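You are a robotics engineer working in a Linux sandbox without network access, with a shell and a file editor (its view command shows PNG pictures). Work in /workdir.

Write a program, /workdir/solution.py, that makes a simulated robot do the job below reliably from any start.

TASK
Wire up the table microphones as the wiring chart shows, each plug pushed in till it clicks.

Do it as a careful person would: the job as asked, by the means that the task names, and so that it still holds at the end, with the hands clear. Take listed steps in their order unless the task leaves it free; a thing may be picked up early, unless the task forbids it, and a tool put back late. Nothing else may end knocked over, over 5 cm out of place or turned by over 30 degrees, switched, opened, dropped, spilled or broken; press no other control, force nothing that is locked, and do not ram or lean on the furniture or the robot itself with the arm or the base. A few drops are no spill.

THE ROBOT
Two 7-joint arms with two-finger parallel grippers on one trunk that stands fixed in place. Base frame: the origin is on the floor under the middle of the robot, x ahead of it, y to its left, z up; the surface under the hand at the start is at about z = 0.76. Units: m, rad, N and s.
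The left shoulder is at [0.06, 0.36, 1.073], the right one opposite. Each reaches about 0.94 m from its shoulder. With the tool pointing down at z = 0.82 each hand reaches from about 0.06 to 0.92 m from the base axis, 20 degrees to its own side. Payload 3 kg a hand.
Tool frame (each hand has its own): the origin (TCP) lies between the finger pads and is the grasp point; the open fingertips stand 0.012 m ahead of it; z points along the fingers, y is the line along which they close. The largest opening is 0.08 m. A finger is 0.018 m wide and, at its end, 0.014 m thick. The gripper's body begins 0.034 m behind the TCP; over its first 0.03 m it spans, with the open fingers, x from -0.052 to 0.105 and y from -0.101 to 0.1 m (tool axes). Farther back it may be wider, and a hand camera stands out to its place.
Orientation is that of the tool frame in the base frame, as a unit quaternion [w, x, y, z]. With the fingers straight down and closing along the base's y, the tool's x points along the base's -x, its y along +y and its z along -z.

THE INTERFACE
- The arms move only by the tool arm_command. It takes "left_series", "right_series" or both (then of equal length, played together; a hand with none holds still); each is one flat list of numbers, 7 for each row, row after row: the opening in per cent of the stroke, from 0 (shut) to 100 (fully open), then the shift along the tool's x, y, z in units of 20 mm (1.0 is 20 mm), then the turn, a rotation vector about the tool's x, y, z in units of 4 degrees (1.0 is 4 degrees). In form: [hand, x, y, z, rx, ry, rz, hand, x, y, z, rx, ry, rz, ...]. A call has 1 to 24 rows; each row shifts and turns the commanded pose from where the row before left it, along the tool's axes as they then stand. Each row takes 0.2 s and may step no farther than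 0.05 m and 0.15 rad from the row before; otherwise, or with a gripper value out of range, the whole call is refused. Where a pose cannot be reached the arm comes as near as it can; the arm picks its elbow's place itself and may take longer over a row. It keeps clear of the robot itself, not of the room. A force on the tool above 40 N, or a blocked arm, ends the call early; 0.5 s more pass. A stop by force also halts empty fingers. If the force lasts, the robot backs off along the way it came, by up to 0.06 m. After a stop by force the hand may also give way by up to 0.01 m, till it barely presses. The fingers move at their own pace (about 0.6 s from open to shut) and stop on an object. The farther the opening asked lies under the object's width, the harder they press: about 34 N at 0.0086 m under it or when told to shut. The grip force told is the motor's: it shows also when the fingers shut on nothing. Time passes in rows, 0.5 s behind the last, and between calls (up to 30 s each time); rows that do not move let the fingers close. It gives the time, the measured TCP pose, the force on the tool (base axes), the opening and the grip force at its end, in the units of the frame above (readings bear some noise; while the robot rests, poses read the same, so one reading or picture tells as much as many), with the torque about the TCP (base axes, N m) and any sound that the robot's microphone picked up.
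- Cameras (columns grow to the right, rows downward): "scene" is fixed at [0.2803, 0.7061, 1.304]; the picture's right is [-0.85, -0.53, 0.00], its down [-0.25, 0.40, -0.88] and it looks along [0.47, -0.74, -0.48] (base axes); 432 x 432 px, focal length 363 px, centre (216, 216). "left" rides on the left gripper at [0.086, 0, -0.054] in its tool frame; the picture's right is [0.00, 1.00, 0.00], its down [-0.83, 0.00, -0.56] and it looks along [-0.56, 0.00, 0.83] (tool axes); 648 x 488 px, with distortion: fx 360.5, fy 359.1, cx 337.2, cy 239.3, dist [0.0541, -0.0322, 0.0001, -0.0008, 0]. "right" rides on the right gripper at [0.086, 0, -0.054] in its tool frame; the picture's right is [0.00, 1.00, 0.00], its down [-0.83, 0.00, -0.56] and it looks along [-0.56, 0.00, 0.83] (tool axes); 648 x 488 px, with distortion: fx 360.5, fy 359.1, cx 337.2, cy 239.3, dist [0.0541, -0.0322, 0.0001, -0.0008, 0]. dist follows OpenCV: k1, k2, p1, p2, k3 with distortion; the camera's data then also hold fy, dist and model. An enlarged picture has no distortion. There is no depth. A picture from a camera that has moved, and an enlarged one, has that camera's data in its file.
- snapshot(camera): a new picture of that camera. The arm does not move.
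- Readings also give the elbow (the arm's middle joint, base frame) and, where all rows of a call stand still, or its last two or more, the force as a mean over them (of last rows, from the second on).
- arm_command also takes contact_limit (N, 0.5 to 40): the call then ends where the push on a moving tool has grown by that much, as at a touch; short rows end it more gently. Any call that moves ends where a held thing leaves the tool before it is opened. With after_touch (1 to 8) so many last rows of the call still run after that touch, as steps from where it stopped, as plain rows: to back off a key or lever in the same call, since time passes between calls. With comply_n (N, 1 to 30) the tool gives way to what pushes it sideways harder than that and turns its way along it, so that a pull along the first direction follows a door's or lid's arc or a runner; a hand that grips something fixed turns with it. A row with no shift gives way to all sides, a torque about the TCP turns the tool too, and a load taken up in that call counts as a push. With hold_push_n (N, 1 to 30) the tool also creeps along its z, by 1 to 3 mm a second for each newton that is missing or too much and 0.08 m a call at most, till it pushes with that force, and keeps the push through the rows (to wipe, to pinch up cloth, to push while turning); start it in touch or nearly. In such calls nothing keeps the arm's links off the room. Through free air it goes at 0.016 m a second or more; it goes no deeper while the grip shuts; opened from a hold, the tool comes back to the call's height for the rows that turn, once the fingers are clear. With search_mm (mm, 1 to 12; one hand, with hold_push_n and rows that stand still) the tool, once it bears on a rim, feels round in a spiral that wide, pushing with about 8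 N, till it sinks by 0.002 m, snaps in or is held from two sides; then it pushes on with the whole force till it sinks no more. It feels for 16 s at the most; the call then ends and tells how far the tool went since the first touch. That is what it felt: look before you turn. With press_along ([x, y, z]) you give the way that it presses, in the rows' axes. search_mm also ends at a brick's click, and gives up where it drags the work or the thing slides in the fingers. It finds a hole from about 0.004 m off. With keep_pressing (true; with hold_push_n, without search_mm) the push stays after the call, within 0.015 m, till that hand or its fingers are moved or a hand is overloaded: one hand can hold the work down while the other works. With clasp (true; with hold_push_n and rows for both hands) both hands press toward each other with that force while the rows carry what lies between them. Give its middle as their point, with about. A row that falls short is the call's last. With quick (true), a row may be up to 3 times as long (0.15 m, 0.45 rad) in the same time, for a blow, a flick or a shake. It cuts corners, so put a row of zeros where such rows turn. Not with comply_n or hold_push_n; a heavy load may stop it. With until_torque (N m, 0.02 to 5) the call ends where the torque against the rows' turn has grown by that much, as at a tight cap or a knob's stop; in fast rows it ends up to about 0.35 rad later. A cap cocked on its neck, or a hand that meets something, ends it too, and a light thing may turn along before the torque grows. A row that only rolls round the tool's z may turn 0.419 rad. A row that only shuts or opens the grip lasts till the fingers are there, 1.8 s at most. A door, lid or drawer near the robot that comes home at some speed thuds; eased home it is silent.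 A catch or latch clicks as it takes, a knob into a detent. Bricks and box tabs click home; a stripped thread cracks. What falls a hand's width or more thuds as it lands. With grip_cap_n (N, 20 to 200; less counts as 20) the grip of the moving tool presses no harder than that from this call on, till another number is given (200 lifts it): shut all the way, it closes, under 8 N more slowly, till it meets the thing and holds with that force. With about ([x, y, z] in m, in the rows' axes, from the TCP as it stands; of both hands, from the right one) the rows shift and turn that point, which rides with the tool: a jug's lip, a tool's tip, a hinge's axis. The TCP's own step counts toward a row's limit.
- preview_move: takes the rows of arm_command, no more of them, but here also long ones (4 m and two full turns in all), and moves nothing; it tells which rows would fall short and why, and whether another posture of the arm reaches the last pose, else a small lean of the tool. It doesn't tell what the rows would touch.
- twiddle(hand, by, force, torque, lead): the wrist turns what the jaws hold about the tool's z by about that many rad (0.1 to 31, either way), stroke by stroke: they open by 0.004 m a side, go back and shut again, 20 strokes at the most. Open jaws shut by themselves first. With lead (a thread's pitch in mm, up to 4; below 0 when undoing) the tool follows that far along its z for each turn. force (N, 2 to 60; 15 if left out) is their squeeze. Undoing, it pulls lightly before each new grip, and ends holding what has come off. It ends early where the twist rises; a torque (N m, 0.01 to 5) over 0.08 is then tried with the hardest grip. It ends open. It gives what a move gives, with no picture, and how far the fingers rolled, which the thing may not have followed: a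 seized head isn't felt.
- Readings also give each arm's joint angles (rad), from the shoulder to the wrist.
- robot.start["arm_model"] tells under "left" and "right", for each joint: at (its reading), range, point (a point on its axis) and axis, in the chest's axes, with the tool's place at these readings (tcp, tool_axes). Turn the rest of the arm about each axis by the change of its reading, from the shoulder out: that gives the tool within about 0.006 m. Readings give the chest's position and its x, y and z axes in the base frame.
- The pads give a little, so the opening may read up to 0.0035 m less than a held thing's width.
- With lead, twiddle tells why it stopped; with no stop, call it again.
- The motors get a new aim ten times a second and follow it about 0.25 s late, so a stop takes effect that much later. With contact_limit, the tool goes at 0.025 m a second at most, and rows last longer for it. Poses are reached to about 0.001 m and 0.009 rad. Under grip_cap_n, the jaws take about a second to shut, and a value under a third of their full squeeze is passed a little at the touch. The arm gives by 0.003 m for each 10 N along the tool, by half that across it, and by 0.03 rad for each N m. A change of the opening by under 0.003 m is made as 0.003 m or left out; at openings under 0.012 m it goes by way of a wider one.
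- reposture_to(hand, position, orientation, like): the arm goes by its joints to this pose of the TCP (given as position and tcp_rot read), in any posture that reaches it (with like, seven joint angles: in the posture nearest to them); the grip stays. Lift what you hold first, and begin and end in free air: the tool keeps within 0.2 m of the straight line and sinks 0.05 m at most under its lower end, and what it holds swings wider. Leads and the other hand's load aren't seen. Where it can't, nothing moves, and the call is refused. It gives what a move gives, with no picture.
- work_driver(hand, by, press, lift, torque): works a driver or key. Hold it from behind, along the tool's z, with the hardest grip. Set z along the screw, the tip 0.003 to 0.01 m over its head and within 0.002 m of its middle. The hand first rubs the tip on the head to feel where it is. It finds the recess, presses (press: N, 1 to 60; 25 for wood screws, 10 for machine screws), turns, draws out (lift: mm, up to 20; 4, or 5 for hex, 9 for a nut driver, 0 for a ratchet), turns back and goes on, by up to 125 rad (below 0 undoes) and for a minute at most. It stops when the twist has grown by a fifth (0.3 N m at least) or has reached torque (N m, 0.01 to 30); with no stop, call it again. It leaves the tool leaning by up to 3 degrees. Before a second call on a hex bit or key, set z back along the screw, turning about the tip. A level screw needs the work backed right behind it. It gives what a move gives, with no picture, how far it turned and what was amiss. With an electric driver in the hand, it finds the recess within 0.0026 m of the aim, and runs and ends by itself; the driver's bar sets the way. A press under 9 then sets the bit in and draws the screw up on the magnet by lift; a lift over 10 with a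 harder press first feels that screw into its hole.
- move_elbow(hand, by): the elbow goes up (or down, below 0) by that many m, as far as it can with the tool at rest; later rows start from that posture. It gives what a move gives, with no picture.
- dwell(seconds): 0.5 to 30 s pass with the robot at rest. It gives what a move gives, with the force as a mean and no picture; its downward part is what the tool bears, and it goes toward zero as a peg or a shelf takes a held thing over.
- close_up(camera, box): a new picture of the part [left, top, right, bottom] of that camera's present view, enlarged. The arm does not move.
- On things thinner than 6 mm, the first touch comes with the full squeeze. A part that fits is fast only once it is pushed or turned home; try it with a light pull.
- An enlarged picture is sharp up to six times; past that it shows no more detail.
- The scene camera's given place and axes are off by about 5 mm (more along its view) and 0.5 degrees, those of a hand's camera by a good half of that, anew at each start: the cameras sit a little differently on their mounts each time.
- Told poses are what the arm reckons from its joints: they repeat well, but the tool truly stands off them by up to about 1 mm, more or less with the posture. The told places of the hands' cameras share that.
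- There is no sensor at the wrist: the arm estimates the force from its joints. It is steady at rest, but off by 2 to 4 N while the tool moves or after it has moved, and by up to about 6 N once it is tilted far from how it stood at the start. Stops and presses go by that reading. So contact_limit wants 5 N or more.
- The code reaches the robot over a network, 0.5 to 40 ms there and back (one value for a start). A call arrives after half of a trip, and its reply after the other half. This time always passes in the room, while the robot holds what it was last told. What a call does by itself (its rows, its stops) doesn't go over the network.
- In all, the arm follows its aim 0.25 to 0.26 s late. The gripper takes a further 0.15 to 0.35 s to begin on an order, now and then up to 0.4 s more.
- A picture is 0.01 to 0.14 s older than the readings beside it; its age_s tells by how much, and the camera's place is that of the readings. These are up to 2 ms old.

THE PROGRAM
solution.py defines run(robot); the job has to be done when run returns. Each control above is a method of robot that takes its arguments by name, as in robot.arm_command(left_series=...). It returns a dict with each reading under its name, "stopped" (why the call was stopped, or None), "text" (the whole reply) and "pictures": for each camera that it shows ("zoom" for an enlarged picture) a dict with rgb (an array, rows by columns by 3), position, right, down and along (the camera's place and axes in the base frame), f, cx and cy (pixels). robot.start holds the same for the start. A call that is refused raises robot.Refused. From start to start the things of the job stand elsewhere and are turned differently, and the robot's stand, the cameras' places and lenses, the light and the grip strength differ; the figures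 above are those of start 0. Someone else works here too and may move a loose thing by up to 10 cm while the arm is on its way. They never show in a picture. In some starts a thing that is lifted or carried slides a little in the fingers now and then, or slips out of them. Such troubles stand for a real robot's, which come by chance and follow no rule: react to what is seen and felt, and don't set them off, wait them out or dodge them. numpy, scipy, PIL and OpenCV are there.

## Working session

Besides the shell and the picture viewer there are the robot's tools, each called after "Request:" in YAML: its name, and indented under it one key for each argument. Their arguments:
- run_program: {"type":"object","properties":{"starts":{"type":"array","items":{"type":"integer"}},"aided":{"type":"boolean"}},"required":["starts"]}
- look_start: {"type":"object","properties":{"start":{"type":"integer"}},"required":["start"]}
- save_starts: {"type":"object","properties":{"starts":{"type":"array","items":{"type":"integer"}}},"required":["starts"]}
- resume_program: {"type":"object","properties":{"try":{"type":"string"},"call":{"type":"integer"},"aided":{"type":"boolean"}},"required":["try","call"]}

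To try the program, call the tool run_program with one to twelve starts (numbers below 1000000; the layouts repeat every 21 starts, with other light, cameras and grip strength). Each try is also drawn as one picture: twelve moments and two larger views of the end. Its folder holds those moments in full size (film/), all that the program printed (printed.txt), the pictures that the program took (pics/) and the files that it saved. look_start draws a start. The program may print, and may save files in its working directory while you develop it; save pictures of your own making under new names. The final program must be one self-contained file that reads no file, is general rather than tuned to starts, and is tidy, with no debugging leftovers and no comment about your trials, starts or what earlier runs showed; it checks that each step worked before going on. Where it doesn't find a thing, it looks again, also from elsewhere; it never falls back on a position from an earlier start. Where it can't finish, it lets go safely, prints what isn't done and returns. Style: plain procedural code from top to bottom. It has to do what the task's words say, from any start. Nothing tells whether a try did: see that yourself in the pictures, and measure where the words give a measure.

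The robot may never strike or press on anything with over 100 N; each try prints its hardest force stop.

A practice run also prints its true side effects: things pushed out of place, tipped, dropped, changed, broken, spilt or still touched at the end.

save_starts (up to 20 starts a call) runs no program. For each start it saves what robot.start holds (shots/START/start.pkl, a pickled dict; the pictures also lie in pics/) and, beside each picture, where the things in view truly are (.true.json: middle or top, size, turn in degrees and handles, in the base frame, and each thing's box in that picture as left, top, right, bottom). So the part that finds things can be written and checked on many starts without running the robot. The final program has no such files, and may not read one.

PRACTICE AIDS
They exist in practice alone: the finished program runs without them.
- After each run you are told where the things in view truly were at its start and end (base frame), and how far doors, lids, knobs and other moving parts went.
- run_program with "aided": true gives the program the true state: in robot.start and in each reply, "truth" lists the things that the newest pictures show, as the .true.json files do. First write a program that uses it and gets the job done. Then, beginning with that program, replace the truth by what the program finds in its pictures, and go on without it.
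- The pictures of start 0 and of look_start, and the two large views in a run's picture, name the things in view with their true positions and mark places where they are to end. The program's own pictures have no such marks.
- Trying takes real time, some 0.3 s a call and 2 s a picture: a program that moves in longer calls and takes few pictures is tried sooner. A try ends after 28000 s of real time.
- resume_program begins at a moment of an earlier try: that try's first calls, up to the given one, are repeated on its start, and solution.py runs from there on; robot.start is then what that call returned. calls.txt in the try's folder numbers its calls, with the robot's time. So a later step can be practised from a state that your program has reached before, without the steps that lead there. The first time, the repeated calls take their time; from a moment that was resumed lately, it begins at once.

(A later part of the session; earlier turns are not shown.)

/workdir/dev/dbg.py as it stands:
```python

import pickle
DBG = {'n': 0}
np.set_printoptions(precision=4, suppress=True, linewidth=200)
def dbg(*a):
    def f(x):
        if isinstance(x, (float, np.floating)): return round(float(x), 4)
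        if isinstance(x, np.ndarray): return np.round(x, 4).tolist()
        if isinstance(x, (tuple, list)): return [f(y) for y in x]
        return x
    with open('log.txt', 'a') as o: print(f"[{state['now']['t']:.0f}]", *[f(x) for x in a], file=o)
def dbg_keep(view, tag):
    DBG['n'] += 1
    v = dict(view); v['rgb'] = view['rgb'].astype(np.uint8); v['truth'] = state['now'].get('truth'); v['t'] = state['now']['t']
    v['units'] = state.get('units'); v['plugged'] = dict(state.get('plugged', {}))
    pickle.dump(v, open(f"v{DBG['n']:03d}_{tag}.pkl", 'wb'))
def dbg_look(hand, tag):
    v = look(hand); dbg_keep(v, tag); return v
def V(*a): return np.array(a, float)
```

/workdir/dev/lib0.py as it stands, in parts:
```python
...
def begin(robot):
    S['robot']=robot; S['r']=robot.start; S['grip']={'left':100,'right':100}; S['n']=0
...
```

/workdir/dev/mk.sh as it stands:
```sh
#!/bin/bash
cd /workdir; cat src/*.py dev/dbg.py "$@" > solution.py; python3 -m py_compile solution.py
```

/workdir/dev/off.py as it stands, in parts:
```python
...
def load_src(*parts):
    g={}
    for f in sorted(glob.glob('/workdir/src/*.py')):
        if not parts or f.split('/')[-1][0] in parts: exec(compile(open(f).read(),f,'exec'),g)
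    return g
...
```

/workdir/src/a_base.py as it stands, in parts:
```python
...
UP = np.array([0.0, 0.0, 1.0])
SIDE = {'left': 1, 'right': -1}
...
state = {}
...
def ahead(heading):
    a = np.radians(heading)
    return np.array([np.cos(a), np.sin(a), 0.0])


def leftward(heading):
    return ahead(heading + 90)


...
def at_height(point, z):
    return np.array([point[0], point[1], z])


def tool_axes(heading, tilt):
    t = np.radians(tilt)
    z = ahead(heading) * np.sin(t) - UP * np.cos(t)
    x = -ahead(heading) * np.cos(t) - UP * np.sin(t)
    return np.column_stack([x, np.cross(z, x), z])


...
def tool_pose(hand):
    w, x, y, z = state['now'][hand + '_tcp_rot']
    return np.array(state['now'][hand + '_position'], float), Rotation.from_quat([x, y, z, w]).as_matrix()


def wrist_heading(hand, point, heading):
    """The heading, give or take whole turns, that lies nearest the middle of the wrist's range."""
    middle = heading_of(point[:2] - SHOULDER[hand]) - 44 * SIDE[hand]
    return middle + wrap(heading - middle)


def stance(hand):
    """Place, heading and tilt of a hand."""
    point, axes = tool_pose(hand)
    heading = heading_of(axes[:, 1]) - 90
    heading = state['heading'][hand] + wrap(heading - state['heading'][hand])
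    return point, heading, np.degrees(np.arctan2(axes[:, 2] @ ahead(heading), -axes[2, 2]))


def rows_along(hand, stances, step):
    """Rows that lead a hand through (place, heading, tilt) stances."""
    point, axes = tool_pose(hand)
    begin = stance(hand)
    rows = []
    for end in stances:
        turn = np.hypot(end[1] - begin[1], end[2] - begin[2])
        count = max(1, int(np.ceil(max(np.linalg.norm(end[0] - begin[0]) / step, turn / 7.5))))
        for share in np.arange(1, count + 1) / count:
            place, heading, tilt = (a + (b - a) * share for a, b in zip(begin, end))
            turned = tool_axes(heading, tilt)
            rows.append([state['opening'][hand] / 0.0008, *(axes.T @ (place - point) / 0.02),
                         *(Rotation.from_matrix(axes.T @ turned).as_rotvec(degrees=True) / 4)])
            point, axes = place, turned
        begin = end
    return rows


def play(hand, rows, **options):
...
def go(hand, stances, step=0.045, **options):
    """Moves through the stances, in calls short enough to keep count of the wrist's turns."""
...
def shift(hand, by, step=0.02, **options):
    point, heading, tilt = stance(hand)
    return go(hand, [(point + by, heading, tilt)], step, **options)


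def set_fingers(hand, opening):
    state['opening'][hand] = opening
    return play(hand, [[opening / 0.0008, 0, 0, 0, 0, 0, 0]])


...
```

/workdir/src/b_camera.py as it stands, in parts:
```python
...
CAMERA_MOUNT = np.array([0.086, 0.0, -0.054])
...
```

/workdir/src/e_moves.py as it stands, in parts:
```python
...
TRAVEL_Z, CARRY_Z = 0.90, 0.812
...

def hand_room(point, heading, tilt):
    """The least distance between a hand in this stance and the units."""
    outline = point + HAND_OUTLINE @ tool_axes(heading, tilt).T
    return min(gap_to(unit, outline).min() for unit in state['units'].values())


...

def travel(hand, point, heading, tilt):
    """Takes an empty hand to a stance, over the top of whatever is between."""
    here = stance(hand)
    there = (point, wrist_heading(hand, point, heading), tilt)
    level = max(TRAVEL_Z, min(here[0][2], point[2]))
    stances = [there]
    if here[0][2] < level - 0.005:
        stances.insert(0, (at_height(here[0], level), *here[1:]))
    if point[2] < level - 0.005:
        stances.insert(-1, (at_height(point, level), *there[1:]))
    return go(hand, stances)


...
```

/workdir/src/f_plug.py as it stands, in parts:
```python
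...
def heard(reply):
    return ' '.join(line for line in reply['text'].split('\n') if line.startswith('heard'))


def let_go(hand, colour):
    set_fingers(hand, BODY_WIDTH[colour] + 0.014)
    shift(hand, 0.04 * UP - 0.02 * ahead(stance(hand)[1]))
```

```bash
cd /workdir && cat dev/sh.py; ls runs/019_start13/*.pkl | head -40; python3 dev/sh.py 019_start13 'v00[15]|v024' 3 0.8
```

```text
import sys; sys.path.insert(0,'/workdir/dev')
from off import *
import numpy as np, cv2, os, re
run=sys.argv[1]; pat=sys.argv[2]; cols=int(sys.argv[3]); sc=float(sys.argv[4])
ims=[]
for r in sorted(glob.glob(f'/workdir/runs/{run}')):
  for f in sorted(glob.glob(f'{r}/v*.pkl')):
    n=os.path.basename(f)[:-4]
    if re.search(pat,n):
        v=pickle.load(open(f,'rb')); im=np.ascontiguousarray(v['rgb'][::-1,::-1]); cv2.putText(im,f"{os.path.basename(r)} {n} t{v['t']:.0f}",(4,480),0,0.6,(0,255,0),2); ims.append(im)
sheet(ims,cols,scale=sc)
runs/019_start13/v001_over.pkl
runs/019_start13/v002_hover.pkl
runs/019_start13/v003_grasp.pkl
runs/019_start13/v004_before.pkl
runs/019_start13/v005_push.pkl
runs/019_start13/v006_push.pkl
runs/019_start13/v007_over.pkl
runs/019_start13/v008_hover.pkl
runs/019_start13/v009_grasp.pkl
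runs/019_start13/v010_before.pkl
runs/019_start13/v011_push.pkl
runs/019_start13/v012_push.pkl
runs/019_start13/v013_push.pkl
runs/019_start13/v014_over.pkl
runs/019_start13/v015_hover.pkl
runs/019_start13/v016_grasp.pkl
runs/019_start13/v017_before.pkl
runs/019_start13/v018_push.pkl
runs/019_start13/v019_push.pkl
runs/019_start13/v020_push.pkl
runs/019_start13/v021_over.pkl
runs/019_start13/v022_hover.pkl
runs/019_start13/v023_grasp.pkl
runs/019_start13/v024_before.pkl
runs/019_start13/v025_push.pkl
runs/019_start13/v026_push.pkl
runs/019_start13/v027_push.pkl
runs/019_start13/v028_over.pkl
```

View /workdir/v/a.png

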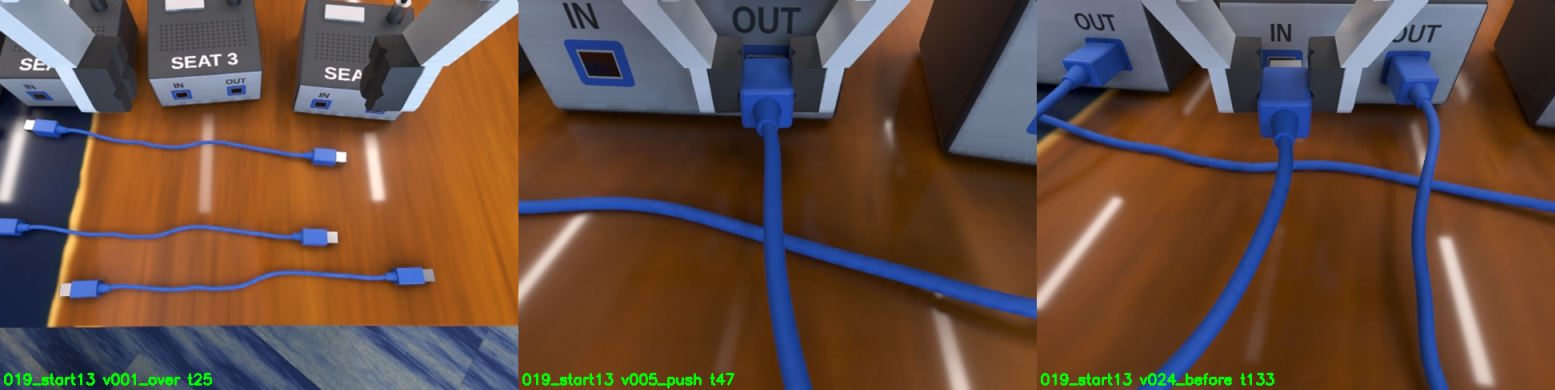

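```bash
cd /workdir
grep -n "" runs/019_start13/calls.txt | sed -n 44,64p | cut -c1-170
```

```text
44:44 49.3 s snapshot
45:45 50.5 s arm_command
46:46 52.4 s arm_command
47:47 53.6 s arm_command
48:48 55.7 s arm_command
49:49 55.7 s snapshot
50:50 56.7 s arm_command
51:51 56.7 s snapshot
52:52 59.1 s arm_command
53:53 59.1 s snapshot
54:54 63.1 s arm_command
55:55 63.1 s snapshot
56:56 64.3 s arm_command
57:57 65.4 s arm_command
58:58 66.5 s arm_command
59:59 66.6 s snapshot
60:60 70.1 s arm_command
61:61 70.2 s snapshot
62:62 71.5 s arm_command
63:63 72.2 s arm_command
64:64 73.0 s arm_command
```

```bash
cd /workdir && sed -n 64,80p runs/019_start13/calls.txt | tr '\n' ';'
cat > dev/p9.py <<'EOF'

def setup(robot):
    state.update(robot=robot, now=dict(robot.start), heading={h: 0.0 for h in SIDE}, opening={'left': 0.08, 'right': 0.0}, mount={'left': CAMERA_MOUNT, 'right': CAMERA_MOUNT}, sockets={})
def run(robot):
    setup(robot); h = 'right'
    P0, H, T = stance(h); M = np.column_stack([ahead(H), leftward(H), UP]); A = tool_pose(h)[1]
    def rep(tag, r):
        dbg(tag, np.round(1000 * (tool_pose(h)[0] - P0) @ M, 1), np.round(np.array(r[h + '_force']) @ M, 1), np.round(np.array(stance(h)[1:]) - [H, T], 1), heard(r), (r['stopped'] or '')[30:60])
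    def mv(x, y, z, n=2):
        v = A.T @ (M @ V(x, y, z)) / 20 / n
        return play(h, [[0, *v, 0, 0, 0]] * n)
    dbg(P0, H, T)
    for i in range(2):
        rep('back', mv(-2.5, 0, 0)); rep('fwd', mv(2.5, 0, 0))
    rep('down', mv(0, 0, -5))
    for i in range(2):
        for k in range(3): rep('back', mv(-2, 0, 0))
        for k in range(3): rep('fwd', mv(2, 0, 0))
    for k in range(3): rep('fwd', mv(2, 0, 0))
    tip = [float(x) for x in A.T @ (M @ V(0.018, 0, -0.008))]
    for axis, name in ((UP, 'yaw'), (leftward(H), 'pitch')):
        for k in range(4):
            w = A.T @ axis * 2.0 / 4
            r = play(h, [[0, 0, 0, 0, *w]] + [[0, 0, 0, 0, *(-w)]] * 2 + [[0, 0, 0, 0, *w]] * 2 + [[0, 0, 0, 0, *(-w)]] * 2 + [[0, 0, 0, 0, *w]], about=tip); rep(name, r)
            if 'snap' in heard(r): return
            rep('fwd', mv(1, 0, 0))
EOF
dev/mk.sh dev/p9.py
```

```text
64 73.0 s arm_command;65 73.7 s arm_command;66 74.5 s arm_command;67 76.6 s arm_command;68 78.0 s arm_command;69 78.0 s snapshot;70 79.2 s arm_command;71 80.3 s arm_command;72 80.3 s snapshot;73 81.5 s arm_command;74 82.6 s arm_command;75 82.6 s snapshot;76 84.6 s arm_command;77 85.8 s arm_command;78 87.6 s arm_command;79 87.6 s snapshot;80 90.0 s arm_command;
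```

Request:
resume_program:
  try: "019_start13"
  call: 67
  aided: true

```text
start 13: the program ran to its end; ended at 120 s after 36 calls; force stops 0; side effects: mic lead4 b is still touched; picture: runs/020_start13/film.png
truly, at the start (base frame, m): red audio lead middle [0.613, 0.093, 0.763]; red audio plug middle [0.625, 0.258, 0.766], turned -2.0 degrees; red audio plug middle [0.597, -0.071, 0.766], turned 175.0 degrees; white usb lead middle [0.633, 0.181, 0.763]; white usb plug middle [0.629, 0.343, 0.766], turned 5.0 degrees; white usb plug middle [0.635, 0.018, 0.766], turned -179.0 degrees; blue network lead middle [0.721, 0.097, 0.763]; blue network plug middle [0.68, 0.256, 0.766], turned 14.0 degrees; blue network plug middle [0.761, -0.063, 0.766], turned -166.0 degrees; blue network lead middle [0.592, -0.38, 0.763]; blue network plug middle [0.586, -0.216, 0.766], turned 2.0 degrees; blue network plug middle [0.598, -0.545, 0.766], turned -178.0 degrees; blue network lead middle [0.644, -0.288, 0.763]; blue network plug middle [0.65, -0.123, 0.766], turned -2.0 degrees; blue network plug middle [0.637, -0.452, 0.766], turned 178.0 degrees; blue network lead middle [0.75, -0.307, 0.763]
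truly, at the end (base frame, m): red audio lead middle [0.613, 0.093, 0.763]; red audio plug middle [0.625, 0.258, 0.766], turned -2.0 degrees; red audio plug middle [0.597, -0.071, 0.766], turned 175.0 degrees; white usb lead middle [0.633, 0.181, 0.763]; white usb plug middle [0.629, 0.343, 0.766], turned 5.0 degrees; white usb plug middle [0.635, 0.018, 0.766], turned -179.0 degrees; blue network lead middle [0.721, 0.097, 0.763]; blue network plug middle [0.68, 0.256, 0.766], turned 14.0 degrees; blue network plug middle [0.761, -0.063, 0.766], turned -166.0 degrees; blue network lead middle [0.702, -0.404, 0.774]; blue network plug middle [0.799, -0.369, 0.784], turned -84.0 degrees; blue network plug middle [0.782, -0.462, 0.779], turned -98.0 degrees; blue network lead middle [0.65, -0.287, 0.763]; blue network plug middle [0.65, -0.123, 0.766], turned -2.0 degrees; blue network plug middle [0.665, -0.451, 0.766], turned -172.0 degrees; blue network lead middle [0.75, -0.307, 0.763]
```

```bash
cd /workdir && cat $(ls -d runs/* | tail -1)/log.txt
```

```text
[77] [0.7705, -0.4614, 0.7911] -7.8094 9.7612
[78] back [-2.1, -0.2, 0.2] [2.2, -0.4, -0.6] [0.0, 0.0]  
[78] fwd [-2.1, -0.2, 0.2] [-5.1, -1.4, 0.5] [-0.0, -0.1]  
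[79] back [-2.3, -0.2, 0.2] [2.0, -0.9, -1.2] [0.1, 0.0]  
[80] fwd [-2.0, -0.2, 0.2] [-4.6, -1.4, 0.3] [-0.0, -0.1]  
[81] down [-1.1, -0.1, -0.2] [-5.9, -2.0, 6.3] [-0.1, 0.2]  
[82] back [-1.2, -0.2, -0.3] [1.6, -1.9, 5.1] [0.0, 0.6]  
[83] back [-3.4, 0.2, -0.3] [1.1, -0.5, 4.8] [0.0, 0.6]  
[84] back [-6.8, 0.6, -4.5] [-0.2, -0.3, -1.8] [-0.0, -0.1]  
[85] fwd [-5.5, 0.7, -4.5] [-2.6, -0.5, -1.2] [-0.0, -0.1]  
[86] fwd [-5.5, 0.6, -4.4] [-8.1, -0.8, 0.6] [-0.0, -0.2]  
[87] fwd [-3.3, 0.6, -4.3] [-11.4, -0.2, 1.0] [0.1, -0.3]  
[88] back [-3.3, 0.6, -4.4] [-4.0, -0.2, -1.0] [0.1, -0.1]  
[89] back [-4.6, -0.0, -4.3] [0.1, -0.6, -1.4] [-0.0, -0.1]  
[90] back [-6.4, -0.1, -4.5] [0.2, 0.4, -1.6] [-0.0, -0.1]  
[91] fwd [-4.6, 0.5, -4.9] [0.5, -1.0, -2.0] [-0.0, -0.1]  
[92] fwd [-3.4, 0.1, -4.7] [-1.6, -1.4, -1.9] [-0.0, -0.1]  
[92] fwd [-3.4, 0.1, -4.7] [-7.6, -1.2, 0.0] [-0.0, -0.2]  
[94] fwd [-1.6, 0.6, -4.5] [-9.4, 0.5, 0.9] [-0.0, -0.2]  
[94] fwd [-0.2, 0.9, -4.4] [-11.1, 1.3, 0.8] [-0.0, -0.3]  
[95] fwd [3.0, 1.0, -5.0] [-7.4, 0.8, 0.3] [-0.0, -0.2]  
[98] yaw [4.2, 0.6, -5.1] [-4.6, 0.4, 0.1] [-0.4, 0.0]  
[98] fwd [4.6, 0.8, -5.0] [-6.7, 1.0, 0.5] [-0.3, -0.1]  
[101] yaw [5.1, 0.2, -5.2] [-2.9, -0.2, 0.8] [-0.4, -0.2]  
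[102] fwd [5.2, 0.3, -5.2] [-7.1, -1.1, 1.8] [-0.5, -0.2]  
[104] yaw [5.9, 0.6, -5.1] [-7.0, -1.1, 1.8] [-0.4, -0.1]  
[105] fwd [5.9, 0.6, -5.1] [-7.0, -1.1, 1.5] [-0.4, -0.1]  
[107] yaw [7.0, 0.9, -5.3] [-7.2, -0.4, 0.8] [-0.6, -0.1]  
[108] fwd [7.0, 0.9, -5.4] [-6.7, -0.4, 0.4] [-0.6, -0.1]  
[110] pitch [8.0, 0.9, -5.1] [-4.2, -0.7, -0.1] [-0.2, -0.2]  
[111] fwd [8.5, 0.9, -5.1] [-10.0, -0.2, 2.3] [-0.1, -0.3]  
[113] pitch [9.0, 0.6, -5.1] [-3.1, 1.1, -0.7] [-0.2, 0.0]  
[114] fwd [9.0, 0.5, -5.2] [-5.9, 1.7, -0.2] [-0.1, 0.0]  
[116] pitch [10.2, 1.2, -4.8] [-3.9, -0.4, 0.3] [-0.3, -0.1]  
[117] fwd [10.2, 1.1, -4.8] [-7.2, -0.1, 1.2] [-0.3, -0.1]  
[119] pitch [11.2, 1.0, -4.8] [-5.6, 0.1, 0.3] [-0.4, -0.0]  
[120] fwd [11.2, 1.0, -4.8] [-8.4, 0.7, 0.6] [-0.4, -0.0]  
```

```bash
cd /workdir && cat runs/018_start21/log.txt | cut -c1-200 | grep -v leads; sed -n 26,40p runs/018_start21/calls.txt | tr '\n' ';'
cat > dev/p9.py <<'EOF'

def setup(robot):
    state.update(robot=robot, now=dict(robot.start), heading={h: 0.0 for h in SIDE}, opening={'left': 0.08, 'right': 0.0}, mount={'left': CAMERA_MOUNT, 'right': CAMERA_MOUNT}, sockets={})
def run(robot):
    setup(robot); h = 'right'
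    P0, H, T = stance(h); M = np.column_stack([ahead(H), leftward(H), UP]); A = tool_pose(h)[1]
    out = []
    def rep(r):
        p = 1000 * (tool_pose(h)[0] - P0) @ M; f = np.array(r[h + '_force']) @ M
        out.append(f"{p[0] + 6.8:.1f}:{-f[0]:.1f}/{f[2]:.0f}" + ('!' if 'snap' in heard(r) else ''))
        return p[0] + 6.8, -f[0]
    def flush(tag): dbg(tag, ' '.join(out)); out.clear()
    def mv(x, y, z, n=1):
        v = A.T @ (M @ V(x, y, z)) / 20 / n
        return play(h, [[0, *v, 0, 0, 0]] * n + [[0] * 7] * 3)
    def sweep(tag, lo=2.5, fmax=8):
        for i in range(12):
            if rep(mv(-1, 0, 0))[0] < lo: break
        flush(tag + ' out')
        for i in range(14):
            p, f = rep(mv(1, 0, 0))
            if f > fmax and p > 6.5 or p > 8: break
        flush(tag + ' in')
    sweep('D0')
    for i in range(2): rep(mv(-1, 0, 0))
    rep(mv(0, 0, -4.5)); flush('down')
    sweep('D8', 3.5, 11)
    for i in range(3): rep(mv(-1, 0, 0))
    rep(mv(0, 0, 4.5)); flush('up')
    tip = [float(x) for x in A.T @ (M @ V(0.028, 0, -0.009))]
    for axis, name in ((UP, 'yaw'), (leftward(H), 'pitch'), (ahead(H), 'roll')):
        for k in range(3):
            while rep(mv(0, 0, 0))[1] < 6: mv(1, 0, 0)
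            w = A.T @ axis * 3.0 / 4
            r = play(h, [[0, 0, 0, 0, *w]] + [[0, 0, 0, 0, *(-w)]] * 2 + [[0, 0, 0, 0, *w]] * 2 + [[0, 0, 0, 0, *(-w)]] * 2 + [[0, 0, 0, 0, *w]], about=tip); out.append('W'); rep(r)
            if 'snap' in heard(r): flush(name); return
        flush(name)
EOF
dev/mk.sh dev/p9.py
```

```text
[33] picked blue 0.0153 [[0.5843, -0.2491, 0.7766], 98.9128, 30.0078] aim [0.5838, -0.2494, 0.776] 99.0
[41] aligned control LINE [-5.5, -0.5, 0.0] [0.1, -0.9, -2.8]
[44]  touched [6.8, 0.4, 0.8] [1.3, 0.4, -2.5]  stopped in row 12 (right hand): the forc
[49]  pushed 6.8:2 6.8:7 7.2:12 9.0:13 10.9:11 11.4:12 [11.4, 0.5, 0.8] [-12.4, -0.2, -1.6] heard: snap 
[51] [{'name': 'blue network plug', 'centre': [0.765, 0.038, 0.784], 'size': [0.016, 0.013, 0.049], 'yaw': -89.0, 'tilt': 90, 'foot_top_z': [0.777, 0.791]}]
26 38.2 s arm_command;27 38.9 s arm_command;28 39.6 s arm_command;29 40.4 s arm_command;30 41.2 s arm_command;31 44.1 s arm_command;32 44.8 s arm_command;33 45.5 s arm_command;34 46.3 s arm_command;35 47.0 s arm_command;36 47.7 s arm_command;37 48.6 s arm_command;38 50.1 s arm_command;39 51.2 s arm_command;40 51.3 s snapshot;
```

Request:
resume_program:
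  try: "018_start21"
  call: 31

```text
start 21: the program ran to its end; ended at 176 s after 94 calls; force stops 4, the hardest at 40 N; side effects: mic lead5 a is still touched; picture: runs/021_start21/film.png
truly, at the start (base frame, m): red audio lead middle [0.609, 0.162, 0.763]; red audio plug middle [0.624, 0.327, 0.766], turned -5.0 degrees; red audio plug middle [0.594, -0.002, 0.766], turned 175.0 degrees; white usb lead middle [0.705, 0.183, 0.763]; white usb plug middle [0.761, 0.336, 0.766], turned -20.0 degrees; white usb plug middle [0.648, 0.031, 0.766], turned 160.0 degrees; blue network lead middle [0.733, 0.088, 0.763]; blue network plug middle [0.767, 0.246, 0.766], turned -4.0 degrees; blue network plug middle [0.691, -0.07, 0.766], turned 170.0 degrees; blue network lead middle [0.701, -0.482, 0.763]; blue network plug middle [0.725, -0.319, 0.766], turned -9.0 degrees; blue network plug middle [0.677, -0.644, 0.766], turned 171.0 degrees; blue network lead middle [0.609, -0.4, 0.763]; blue network plug middle [0.582, -0.238, 0.766], turned 9.0 degrees; blue network plug middle [0.636, -0.562, 0.766], turned -171.0 degrees; blue network lead middle [0.671, -0.329, 0.763]
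truly, at the end (base frame, m): red audio lead middle [0.609, 0.162, 0.763]; red audio plug middle [0.624, 0.327, 0.766], turned -5.0 degrees; red audio plug middle [0.594, -0.002, 0.766], turned 175.0 degrees; white usb lead middle [0.705, 0.183, 0.763]; white usb plug middle [0.761, 0.336, 0.766], turned -20.0 degrees; white usb plug middle [0.648, 0.031, 0.766], turned 160.0 degrees; blue network lead middle [0.733, 0.088, 0.763]; blue network plug middle [0.767, 0.246, 0.766], turned -4.0 degrees; blue network plug middle [0.691, -0.07, 0.766], turned 170.0 degrees; blue network lead middle [0.701, -0.482, 0.763]; blue network plug middle [0.725, -0.319, 0.766], turned -9.0 degrees; blue network plug middle [0.677, -0.644, 0.766], turned 171.0 degrees; blue network lead middle [0.654, -0.048, 0.769]; blue network plug middle [0.776, 0.033, 0.784], turned -89.0 degrees; blue network plug middle [0.588, -0.194, 0.766], turned 168.0 degrees; blue network lead middle [0.671, -0.329, 0.763]
```

```bash
cd /workdir && cat $(ls -d runs/* | tail -1)/log.txt
```

```text
[51] D0 out 6.8:-3.4/-3 6.7:-7.1/-4 5.2:-4.3/-3 3.2:-2.8/-2 1.9:-1.3/-2
[61] D0 in 2.0:1.9/-2 2.6:3.0/-2 3.4:4.2/-2 4.0:5.2/-2 5.6:4.2/-1 6.1:5.7/-1 6.7:7.7/0 6.8:9.2/0
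[65] down 6.9:6.7/-0 6.9:2.4/-1 6.8:5.5/6
[76] D8 out 6.8:3.6/5 6.8:-0.4/4 6.8:-3.1/3 6.8:-4.8/3 6.7:-8.8/2 3.9:-5.0/1 3.9:-5.0/1 1.2:-1.7/2
[95] D8 in 1.6:-1.3/1 2.1:-0.3/1 2.3:2.2/2 2.7:4.1/2 3.0:5.8/2 3.4:7.4/3 4.6:7.9/3 5.2:10.3/2 5.3:10.7/2 5.7:13.2/3 5.7:16.2/3 5.9:20.3/3 6.0:22.1/4 6.1:24.6/4
[100] up 6.2:23.6/4 6.2:18.4/3 6.2:16.5/2 6.3:13.9/-3
[110] yaw 6.4:14.4/-3 W 7.4:6.8/-4 7.4:6.7/-4 W 8.3:7.8/-4 8.3:7.5/-5 W 8.5:5.9/-4
[130] pitch 8.5:5.7/-4 8.6:10.2/-2 W 9.9:9.3/-2 9.9:7.0/-3 W 11.1:0.2/-2 11.1:0.1/-2 11.1:2.5/-1 11.1:4.2/-1 11.2:8.8/-0 W 12.8:2.7/0
[176] roll 13.1:4.0/-6 14.2:0.0/-1 14.2:4.1/-0 14.2:4.0/-0 15.8:5.6/-1 17.0:12.0/2 W 17.7:1.3/-2 17.7:3.1/-3 18.2:5.0/0 18.7:0.3/-3 18.8:3.1/-2 19.3:5.3/-2 20.3:3.5/-2 21.0:1.4/-2 21.0:5.3/0 21.1:8.7/0 W 22.1:4.1/-7 22.2:8.9/-3 W 22.5:6.2/-7
```

```bash
cd /workdir
cat > dev/p9.py <<'EOF'

def setup(robot):
    state.update(robot=robot, now=dict(robot.start), heading={h: 0.0 for h in SIDE}, opening={'left': 0.08, 'right': 0.0}, mount={'left': CAMERA_MOUNT, 'right': CAMERA_MOUNT}, sockets={})
def run(robot):
    setup(robot); h = 'right'
    P0, H, T = stance(h); M = np.column_stack([ahead(H), leftward(H), UP]); A = tool_pose(h)[1]
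    out = []
    def rep(r):
        p = 1000 * (tool_pose(h)[0] - P0) @ M; f = np.array(r[h + '_force']) @ M
        out.append(f"{p[0]:.1f}:{-f[0]:.1f}/{f[1]:.0f}/{f[2]:.0f}" + ('!' if 'snap' in heard(r) else ''))
        return p[0], -f[0]
    def flush(tag): dbg(tag, ' '.join(out)); out.clear()
    def mv(x, y, z, n=1):
        v = A.T @ (M @ V(x, y, z)) / 20 / n
        return play(h, [[state['opening'][h] / 0.0008, *v, 0, 0, 0]] * n + [[state['opening'][h] / 0.0008] + [0] * 6] * 3)
    def plug():
        dbg_look(h, 'x'); dbg([(t['centre'], t['yaw'], t['tilt']) for t in state['now']['truth'] if t['centre'][2] > 0.78 and 'plug' in t['name']])
    plug()
    set_fingers(h, 0.024); plug()
    rep(mv(-19, 0, -3, 3)); set_fingers(h, 0.011); plug(); dbg(state['now']['right_opening'])
    for i in range(20):
        r = mv(1, 0, 0); p, f = rep(r)
        if 'snap' in heard(r) or f > 25: break
    flush('free'); plug()
    for i in range(6):
        r = mv(1, 0, 0); p, f = rep(r)
    flush('more'); plug()
EOF
dev/mk.sh dev/p9.py; for s in 10 13; do grep -E "touch|search" runs/018_start$s/log.txt | cut -c1-60;  sed -n 28,34p runs/018_start$s/calls.txt | tr '\n' ';'; done
```

```text
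[45]  touched [5.4, 0.2, -0.5] [-0.0, 1.4, -0.8]  stopped in
28 40.6 s arm_command;29 41.4 s arm_command;30 42.1 s arm_command;31 44.7 s arm_command;32 45.4 s arm_command;33 46.1 s arm_command;34 46.8 s arm_command;[46]  touched [3.8, -1.1, -0.3] [0.7, -2.0, -0.1]  stopped i
[56]  searched [7.6, -1.0, -0.4] [1.7, -2.0, -1.5]  stopped 
28 42.0 s arm_command;29 42.7 s arm_command;30 43.4 s arm_command;31 45.7 s arm_command;32 55.6 s arm_command;33 56.3 s arm_command;34 57.0 s arm_command;
```

Request:
resume_program:
  try: "018_start21"
  call: 31
  aided: true

```text
start 21: the program ran to its end; ended at 73 s after 26 calls; force stops 0; side effects: mic lead5 a is still touched; picture: runs/022_start21/film.png
truly, at the start (base frame, m): red audio lead middle [0.609, 0.162, 0.763]; red audio plug middle [0.624, 0.327, 0.766], turned -5.0 degrees; red audio plug middle [0.594, -0.002, 0.766], turned 175.0 degrees; white usb lead middle [0.705, 0.183, 0.763]; white usb plug middle [0.761, 0.336, 0.766], turned -20.0 degrees; white usb plug middle [0.648, 0.031, 0.766], turned 160.0 degrees; blue network lead middle [0.733, 0.088, 0.763]; blue network plug middle [0.767, 0.246, 0.766], turned -4.0 degrees; blue network plug middle [0.691, -0.07, 0.766], turned 170.0 degrees; blue network lead middle [0.701, -0.482, 0.763]; blue network plug middle [0.725, -0.319, 0.766], turned -9.0 degrees; blue network plug middle [0.677, -0.644, 0.766], turned 171.0 degrees; blue network lead middle [0.609, -0.4, 0.763]; blue network plug middle [0.582, -0.238, 0.766], turned 9.0 degrees; blue network plug middle [0.636, -0.562, 0.766], turned -171.0 degrees; blue network lead middle [0.671, -0.329, 0.763]
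truly, at the end (base frame, m): red audio lead middle [0.609, 0.162, 0.763]; red audio plug middle [0.624, 0.327, 0.766], turned -5.0 degrees; red audio plug middle [0.594, -0.002, 0.766], turned 175.0 degrees; white usb lead middle [0.705, 0.183, 0.763]; white usb plug middle [0.761, 0.336, 0.766], turned -20.0 degrees; white usb plug middle [0.648, 0.031, 0.766], turned 160.0 degrees; blue network lead middle [0.733, 0.088, 0.763]; blue network plug middle [0.767, 0.246, 0.766], turned -4.0 degrees; blue network plug middle [0.691, -0.07, 0.766], turned 170.0 degrees; blue network lead middle [0.701, -0.482, 0.763]; blue network plug middle [0.725, -0.319, 0.766], turned -9.0 degrees; blue network plug middle [0.677, -0.644, 0.766], turned 171.0 degrees; blue network lead middle [0.649, -0.047, 0.769]; blue network plug middle [0.768, 0.038, 0.784], turned -89.0 degrees; blue network plug middle [0.588, -0.196, 0.766], turned 169.0 degrees; blue network lead middle [0.671, -0.329, 0.763]
```

```bash
cd /workdir && R=$(ls runs | tail -1); cat runs/$R/log.txt; python3 dev/sh.py $R '_x' 4 0.6
```

```text
[44] [[[0.761, 0.038, 0.784], -89.0, 90]]
[45] [[[0.761, 0.038, 0.784], -89.0, 90]]
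[48] [[[0.761, 0.038, 0.784], -89.0, 90]]
[48] 0.0112
[64] free -19.1:0.0/-1/-2 -18.2:0.3/-1/-2 -17.0:0.8/-1/-2 -16.8:3.8/-0/-1 -16.6:5.8/-0/-2 -16.6:5.8/-0/-2 -16.5:9.2/-1/-2 -16.2:10.2/-1/-2 -15.4:11.6/-1/-2 -15.1:15.0/-1/-1 -14.9:16.8/-1/-2 -14.9:16.9/-1/-2 -11.2:10.7/-1/-2!
[64] [[[0.766, 0.038, 0.784], -90.0, 89]]
[73] more -10.9:12.3/-0/-1 -10.8:16.9/-2/-0 -10.7:21.0/-3/0 -10.7:20.8/-3/0 -8.7:19.7/-3/-2 -8.7:20.4/-3/-1
[73] [[[0.768, 0.038, 0.784], -89.0, 90]]
```

View /workdir/v/a.png

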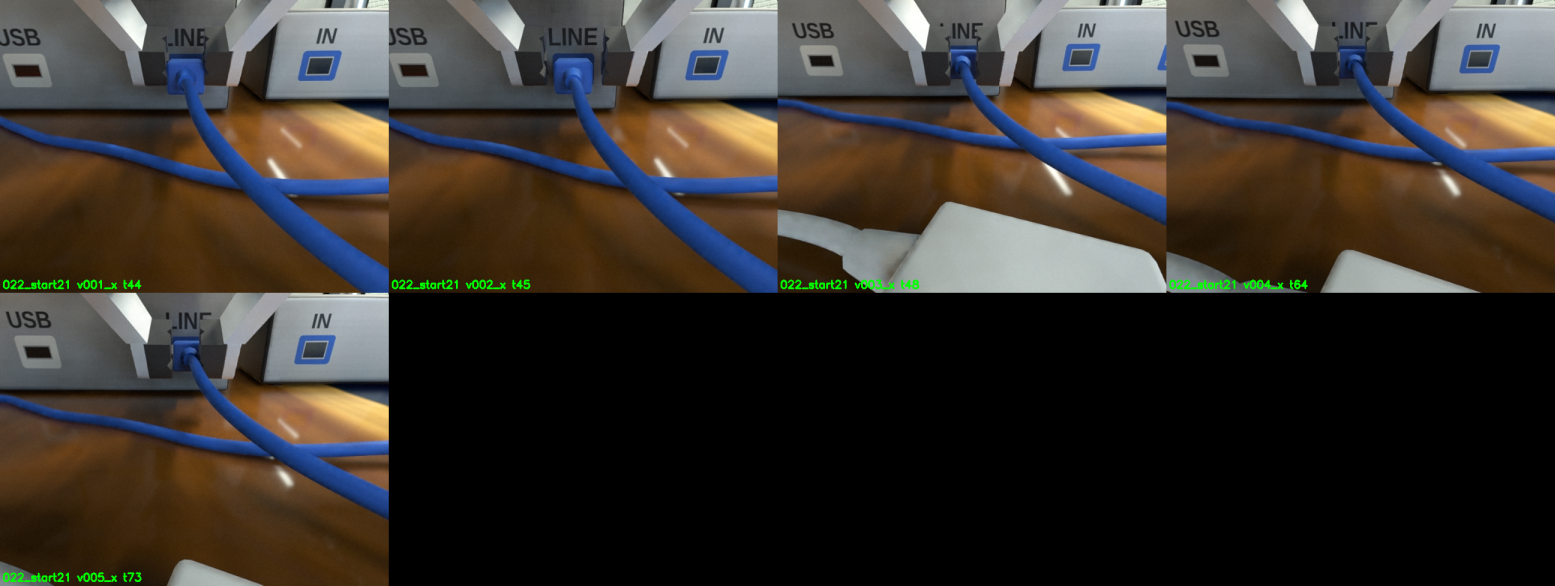

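```bash
cd /workdir
python3 - <<'EOF'
import re
p='/workdir/src/a_base.py'; s=open(p).read()
s=s.replace('''def tool_axes(heading, tilt):
    t = np.radians(tilt)
    z = ahead(heading) * np.sin(t) - UP * np.cos(t)
    x = -ahead(heading) * np.cos(t) - UP * np.sin(t)
    return np.column_stack([x, np.cross(z, x), z])
''','''def tool_axes(heading, tilt, roll=0.0):
    return Rotation.from_euler('ZXY', [heading, roll, 180 - tilt], degrees=True).as_matrix()
''')
s=s.replace('''    """Place, heading and tilt of a hand."""''','''    """Place, heading, tilt and roll of a hand."""''')
s=s.replace('''    return point, heading, np.degrees(np.arctan2(axes[:, 2] @ ahead(heading), -axes[2, 2]))
''','''    tilt = np.arctan2(axes[:, 2] @ ahead(heading), -axes[:, 0] @ ahead(heading))
    return point, heading, np.degrees(tilt), np.degrees(np.arcsin(axes[2, 1]))
''')
s=s.replace('''    """Rows that lead a hand through (place, heading, tilt) stances."""''','''    """Rows that lead a hand through stances; where one has no roll, the fingertips are level."""''')
s=s.replace('''        turn = np.hypot(end[1] - begin[1], end[2] - begin[2])
''','''        end = (*end, 0.0)[:4]
        turn = np.linalg.norm(np.subtract(end[1:], begin[1:]))
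''')
s=s.replace('''            place, heading, tilt = (a + (b - a) * share for a, b in zip(begin, end))
            turned = tool_axes(heading, tilt)
''','''            place, *angles = (a + (b - a) * share for a, b in zip(begin, end))
            turned = tool_axes(*angles)
''')
s=s.replace('''    point, heading, tilt = stance(hand)
    return go(hand, [(point + by, heading, tilt)], step, **options)''','''    point, *angles = stance(hand)
    return go(hand, [(point + by, *angles)], step, **options)''')
open(p,'w').write(s)
p='/workdir/src/e_moves.py'; s=open(p).read()
s=s.replace("def hand_room(point, heading, tilt):","def hand_room(point, *angles):").replace("HAND_OUTLINE @ tool_axes(heading, tilt).T","HAND_OUTLINE @ tool_axes(*angles).T")
s=s.replace("def travel(hand, point, heading, tilt):","def travel(hand, point, heading, tilt, roll=0.0):").replace("there = (point, wrist_heading(hand, point, heading), tilt)\n    level = max(TRAVEL_Z","there = (point, wrist_heading(hand, point, heading), tilt, roll)\n    level = max(TRAVEL_Z")
open(p,'w').write(s)
EOF
python3 - <<'EOF'
import sys; sys.path.insert(0,'/workdir/dev')
from off import *
g=load_src(); import numpy as np
print(np.round(g['tool_axes'](20,30),3)); t=np.radians(30); print(np.round(g['ahead'](20)*np.sin(t)-g['UP']*np.cos(t),3), np.round(g['tool_axes'](90,0,-20),3))
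EOF
cat runs/017_start21/log.txt | cut -c1-200 | grep -v leads; sed -n 33,36p runs/017_start21/calls.txt | tr '\n' ';'
cat > dev/p10.py <<'EOF'

def squeeze_stance(mouth, heading, side, rear, front, top):
    """rear, front: x of the fingertips' inner edges; top: height of the front one over the axis."""
    inward = ahead(heading); base = mouth + side * 0.0138 * leftward(heading)
    p2, p1 = base + rear * inward + 0.001 * UP, base + front * inward + top * UP
    roll = -np.degrees(np.arctan2(p1[2] - p2[2], front - rear))
    axes = tool_axes(heading + 90, 0, roll)
    return ((p1 + p2) / 2 - 0.012 * axes[:, 2], heading + 90, 0, roll), np.linalg.norm(p1 - p2)
def run(robot):
    state.update(robot=robot, now=dict(robot.start), heading={h: 0.0 for h in SIDE}, opening={'left': 0.08, 'right': 0.0}, mount={'left': CAMERA_MOUNT, 'right': CAMERA_MOUNT}, sockets={})
    h = 'right'
    P0, H, T, _ = stance(h); M = np.column_stack([ahead(H), leftward(H), UP])
    def truth(tag):
        dbg_look(h, 'x'); T = state['now']['truth']
        t = min([t for t in T if 'plug' in t['name']], key=lambda t: np.linalg.norm(np.array(t['centre']) - P0))
        dbg(tag, t['centre'], t['yaw'], t['tilt'], [t['centre'] for t in T if 'micro' in t['name']]); return t
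    def tips():
        p, A = tool_pose(h); o = state['now'][h + '_opening'] / 2
        return [np.round(1000 * (p + A @ V(0, s * o, 0.012) - mouth) @ M, 1) for s in (1, -1)]
    def rep(tag, r): dbg(tag, *tips(), np.round(np.array(r[h + '_force']) @ M, 1), r[h + '_ft_torque'], r[h + '_grasp_force'], heard(r), (r['stopped'] or '')[:90])
    t = truth('start')
    mouth = at_height(P0 + (0.010 + 0.013 + 0.013 - 0.0065) * ahead(H), 0.784)
    let_go(h, 'blue')
    side = -1
    st, op = squeeze_stance(mouth, H, side, -0.036, 0.030, 0.024)
    state['opening'][h] = op
    go(h, [(st[0] + 0.06 * UP, *st[1:])]); truth('above')
    r = go(h, [(st[0] + 0.006 * UP, *st[1:])], step=0.015); rep('near', r)
    for i in range(6):
        r = shift(h, -0.002 * UP); rep('down', r)
        if r[h + '_force'][2] > 7: break
    truth('down')
    top = tips()[1][2] / 1000; low = tips()[0][2] / 1000
    r = shift(h, -0.002 * UP); rep('down', r)
    prev, _ = squeeze_stance(mouth, H, side, -0.036, 0.030, top - low + 0.001)
    for k in range(1, 8):
        st, op = squeeze_stance(mouth, H, side, -0.036 + 0.0018 * k, 0.030 - 0.0018 * k, top - low + 0.001)
        A0, A1 = tool_axes(*prev[1:]), tool_axes(*st[1:])
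        row = [op / 0.0008, *(A0.T @ (st[0] - prev[0]) / 0.02), *(Rotation.from_matrix(A0.T @ A1).as_rotvec(degrees=True) / 4)]
        r = play(h, [row] + [[op / 0.0008] + [0] * 6] * 2); rep(k, r); prev = st; state['opening'][h] = op
        if 'snap' in heard(r): break
    truth('end')
    set_fingers(h, op + 0.008); shift(h, 0.05 * UP); truth('off')
EOF
dev/mk.sh dev/p10.py
```

```text
[[-0.814 -0.342  0.47 ]
 [-0.296  0.94   0.171]
 [-0.5    0.    -0.866]]
[ 0.47   0.171 -0.866] [[-0.    -0.94   0.342]
 [-1.     0.     0.   ]
 [-0.    -0.342 -0.94 ]]
[24] none left
[40] picked blue 0.0153 [[0.5839, -0.2499, 0.7762], 98.9889, 29.8242] aim [0.5838, -0.2494, 0.776] 99.0
[46] aligned seat 3 IN [-5.0, 0.2, 0.1] [-0.0, -0.7, -0.2]
[49]  touched [6.5, -0.0, 0.9] [2.1, -0.9, -3.2]  stopped in row 11 (right hand): the forc
[61]  pushed 6.5:2 6.5:6 6.9:10 7.5:12 9.8:12 11.0:12 12.3:12 14.2:11 16.6:8 16.8:11 18.2:11 20.5:8 21.9:9 23.6:7 24.9:8 26.5:9 [26.5, 1.4, -0.2] [-8.9, 1.6, -2.1]  
33 45.6 s arm_command;34 46.3 s arm_command;35 49.0 s arm_command;36 49.8 s arm_command;
```

Request:
resume_program:
  try: "017_start21"
  call: 35
  aided: true

```text
start 21: the program ran to its end; ended at 72 s after 22 calls; force stops 0; side effects: none; picture: runs/023_start21/film.png
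truly, at the start (base frame, m): red audio lead middle [0.609, 0.162, 0.763]; red audio plug middle [0.624, 0.327, 0.766], turned -5.0 degrees; red audio plug middle [0.594, -0.002, 0.766], turned 175.0 degrees; white usb lead middle [0.705, 0.183, 0.763]; white usb plug middle [0.761, 0.336, 0.766], turned -20.0 degrees; white usb plug middle [0.648, 0.031, 0.766], turned 160.0 degrees; blue network lead middle [0.733, 0.088, 0.763]; blue network plug middle [0.767, 0.246, 0.766], turned -4.0 degrees; blue network plug middle [0.691, -0.07, 0.766], turned 170.0 degrees; blue network lead middle [0.701, -0.482, 0.763]; blue network plug middle [0.725, -0.319, 0.766], turned -9.0 degrees; blue network plug middle [0.677, -0.644, 0.766], turned 171.0 degrees; blue network lead middle [0.609, -0.4, 0.763]; blue network plug middle [0.582, -0.238, 0.766], turned 9.0 degrees; blue network plug middle [0.636, -0.562, 0.766], turned -171.0 degrees; blue network lead middle [0.671, -0.329, 0.763]
truly, at the end (base frame, m): red audio lead middle [0.609, 0.162, 0.763]; red audio plug middle [0.624, 0.327, 0.766], turned -5.0 degrees; red audio plug middle [0.594, -0.002, 0.766], turned 175.0 degrees; white usb lead middle [0.705, 0.183, 0.763]; white usb plug middle [0.761, 0.336, 0.766], turned -20.0 degrees; white usb plug middle [0.648, 0.031, 0.766], turned 160.0 degrees; blue network lead middle [0.733, 0.088, 0.763]; blue network plug middle [0.767, 0.246, 0.766], turned -4.0 degrees; blue network plug middle [0.691, -0.07, 0.766], turned 170.0 degrees; blue network lead middle [0.701, -0.482, 0.763]; blue network plug middle [0.725, -0.319, 0.766], turned -9.0 degrees; blue network plug middle [0.677, -0.644, 0.766], turned 171.0 degrees; blue network lead middle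 [0.664, -0.438, 0.769]; blue network plug middle [0.779, -0.355, 0.785], turned -87.0 degrees; blue network plug middle [0.64, -0.588, 0.766], turned -167.0 degrees; blue network lead middle [0.671, -0.329, 0.763]
```

```bash
cd /workdir && R=$(ls runs | tail -1); cat runs/$R/log.txt; python3 dev/sh.py $R 'v00[2345]' 4 0.6
```

```text
[49] start [0.774, -0.355, 0.784] -89.0 90 []
[54] above [0.774, -0.355, 0.784] -89.0 90 []
[56] near [-36.0, -14.2, 7.4] [30.1, -14.3, 30.5] [0.8, -1.5, -1.5] [0.06, 0.02, 0.19] 0.0  
[57] down [-35.9, -14.2, 7.4] [30.2, -14.3, 30.6] [-1.5, -0.6, 3.0] [-0.04, -0.09, 0.16] 0.0  
[57] down [-35.8, -14.1, 7.0] [30.2, -14.3, 30.4] [-2.5, -0.7, 5.2] [-0.04, -0.19, 0.17] 0.1  
[58] down [-35.4, -14.1, 6.7] [30.1, -14.3, 30.6] [-4.6, -0.6, 8.4] [-0.02, -0.32, 0.18] 0.0  
[58] down [0.774, -0.355, 0.784] -89.0 90 []
[59] down [-35.6, -14.2, 6.2] [30.1, -14.3, 30.5] [-4.4, -1.8, 10.8] [0.01, -0.42, 0.18] 0.2  
[60] 1 [-32.7, -14.1, 5.8] [30.3, -14.2, 30.5] [-1.5, -0.6, 10.5] [-0.06, -0.43, 0.1] 0.8  
[61] 2 [-31.5, -14.3, 5.3] [30.1, -14.3, 30.5] [0.4, -0.8, 10.5] [0.02, -0.26, 0.17] 7.1  
[63] 3 [-31.0, -14.3, 5.2] [27.3, -14.5, 30.6] [-0.1, -0.9, 9.8] [0.09, -0.16, 0.26] 7.6  
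[64] 4 [-29.2, -14.5, 6.1] [23.5, -14.8, 30.6] [-2.9, -1.2, 10.1] [0.05, -0.25, 0.26] 3.2  
[66] 5 [-28.8, -14.7, 5.6] [22.3, -14.7, 30.6] [-3.1, -1.4, 9.9] [0.05, -0.17, 0.34] 9.4  
[67] 6 [-27.7, -14.4, 6.0] [18.9, -14.6, 30.6] [-8.8, -1.4, 11.3] [0.07, -0.11, 0.37] 5.0  
[69] 7 [-27.2, -14.7, 4.6] [17.7, -14.6, 30.4] [-7.7, 0.3, 11.6] [-0.02, 0.03, 0.51] 11.3  
[69] end [0.779, -0.355, 0.784] -87.0 90 []
[72] off [0.779, -0.355, 0.785] -87.0 88 []
```

View /workdir/v/a.png

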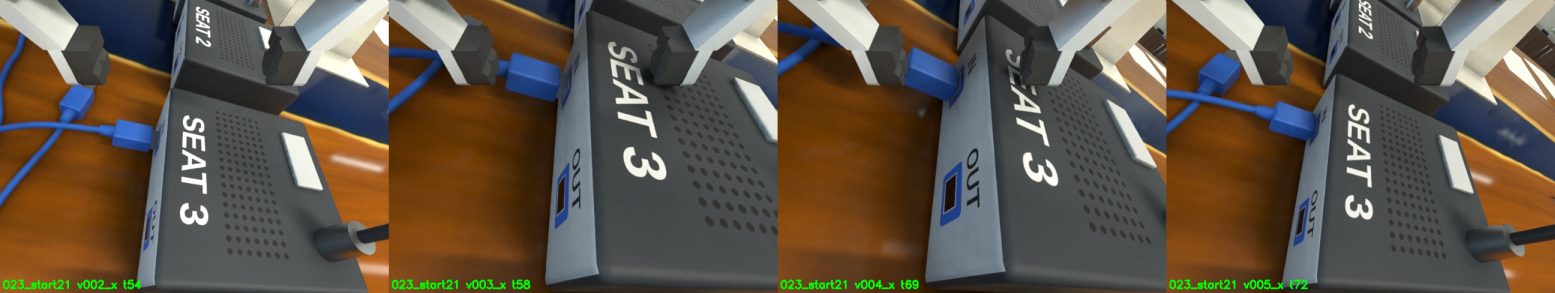

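```bash
cd /workdir && python3 - <<'EOF'
p='/workdir/dev/p10.py'; s=open(p).read()
s=s.replace("-0.036, 0.030, 0.024","-0.036, 0.034, 0.0305").replace("-0.036, 0.030, top","-0.036, 0.034, top").replace("0.030 - 0.0018","0.034 - 0.0018").replace("range(1, 8)","range(1, 11)")
s=s.replace("st[0] + 0.006 * UP","st[0] + 0.003 * UP")
open(p,'w').write(s)
EOF
dev/mk.sh dev/p10.py
```

```text
(no output)
```

Request:
resume_program:
  try: "017_start21"
  call: 35
  aided: true

```text
start 21: the program ran to its end; ended at 79 s after 27 calls; force stops 0; side effects: none; picture: runs/024_start21/film.png
truly, at the start (base frame, m): red audio lead middle [0.609, 0.162, 0.763]; red audio plug middle [0.624, 0.327, 0.766], turned -5.0 degrees; red audio plug middle [0.594, -0.002, 0.766], turned 175.0 degrees; white usb lead middle [0.705, 0.183, 0.763]; white usb plug middle [0.761, 0.336, 0.766], turned -20.0 degrees; white usb plug middle [0.648, 0.031, 0.766], turned 160.0 degrees; blue network lead middle [0.733, 0.088, 0.763]; blue network plug middle [0.767, 0.246, 0.766], turned -4.0 degrees; blue network plug middle [0.691, -0.07, 0.766], turned 170.0 degrees; blue network lead middle [0.701, -0.482, 0.763]; blue network plug middle [0.725, -0.319, 0.766], turned -9.0 degrees; blue network plug middle [0.677, -0.644, 0.766], turned 171.0 degrees; blue network lead middle [0.609, -0.4, 0.763]; blue network plug middle [0.582, -0.238, 0.766], turned 9.0 degrees; blue network plug middle [0.636, -0.562, 0.766], turned -171.0 degrees; blue network lead middle [0.671, -0.329, 0.763]
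truly, at the end (base frame, m): red audio lead middle [0.609, 0.162, 0.763]; red audio plug middle [0.624, 0.327, 0.766], turned -5.0 degrees; red audio plug middle [0.594, -0.002, 0.766], turned 175.0 degrees; white usb lead middle [0.705, 0.183, 0.763]; white usb plug middle [0.761, 0.336, 0.766], turned -20.0 degrees; white usb plug middle [0.648, 0.031, 0.766], turned 160.0 degrees; blue network lead middle [0.733, 0.088, 0.763]; blue network plug middle [0.767, 0.246, 0.766], turned -4.0 degrees; blue network plug middle [0.691, -0.07, 0.766], turned 170.0 degrees; blue network lead middle [0.701, -0.482, 0.763]; blue network plug middle [0.725, -0.319, 0.766], turned -9.0 degrees; blue network plug middle [0.677, -0.644, 0.766], turned 171.0 degrees; blue network lead middle [0.668, -0.437, 0.769]; blue network plug middle [0.783, -0.354, 0.784], turned -88.0 degrees; blue network plug middle [0.64, -0.588, 0.766], turned -169.0 degrees; blue network lead middle [0.671, -0.329, 0.763]
```

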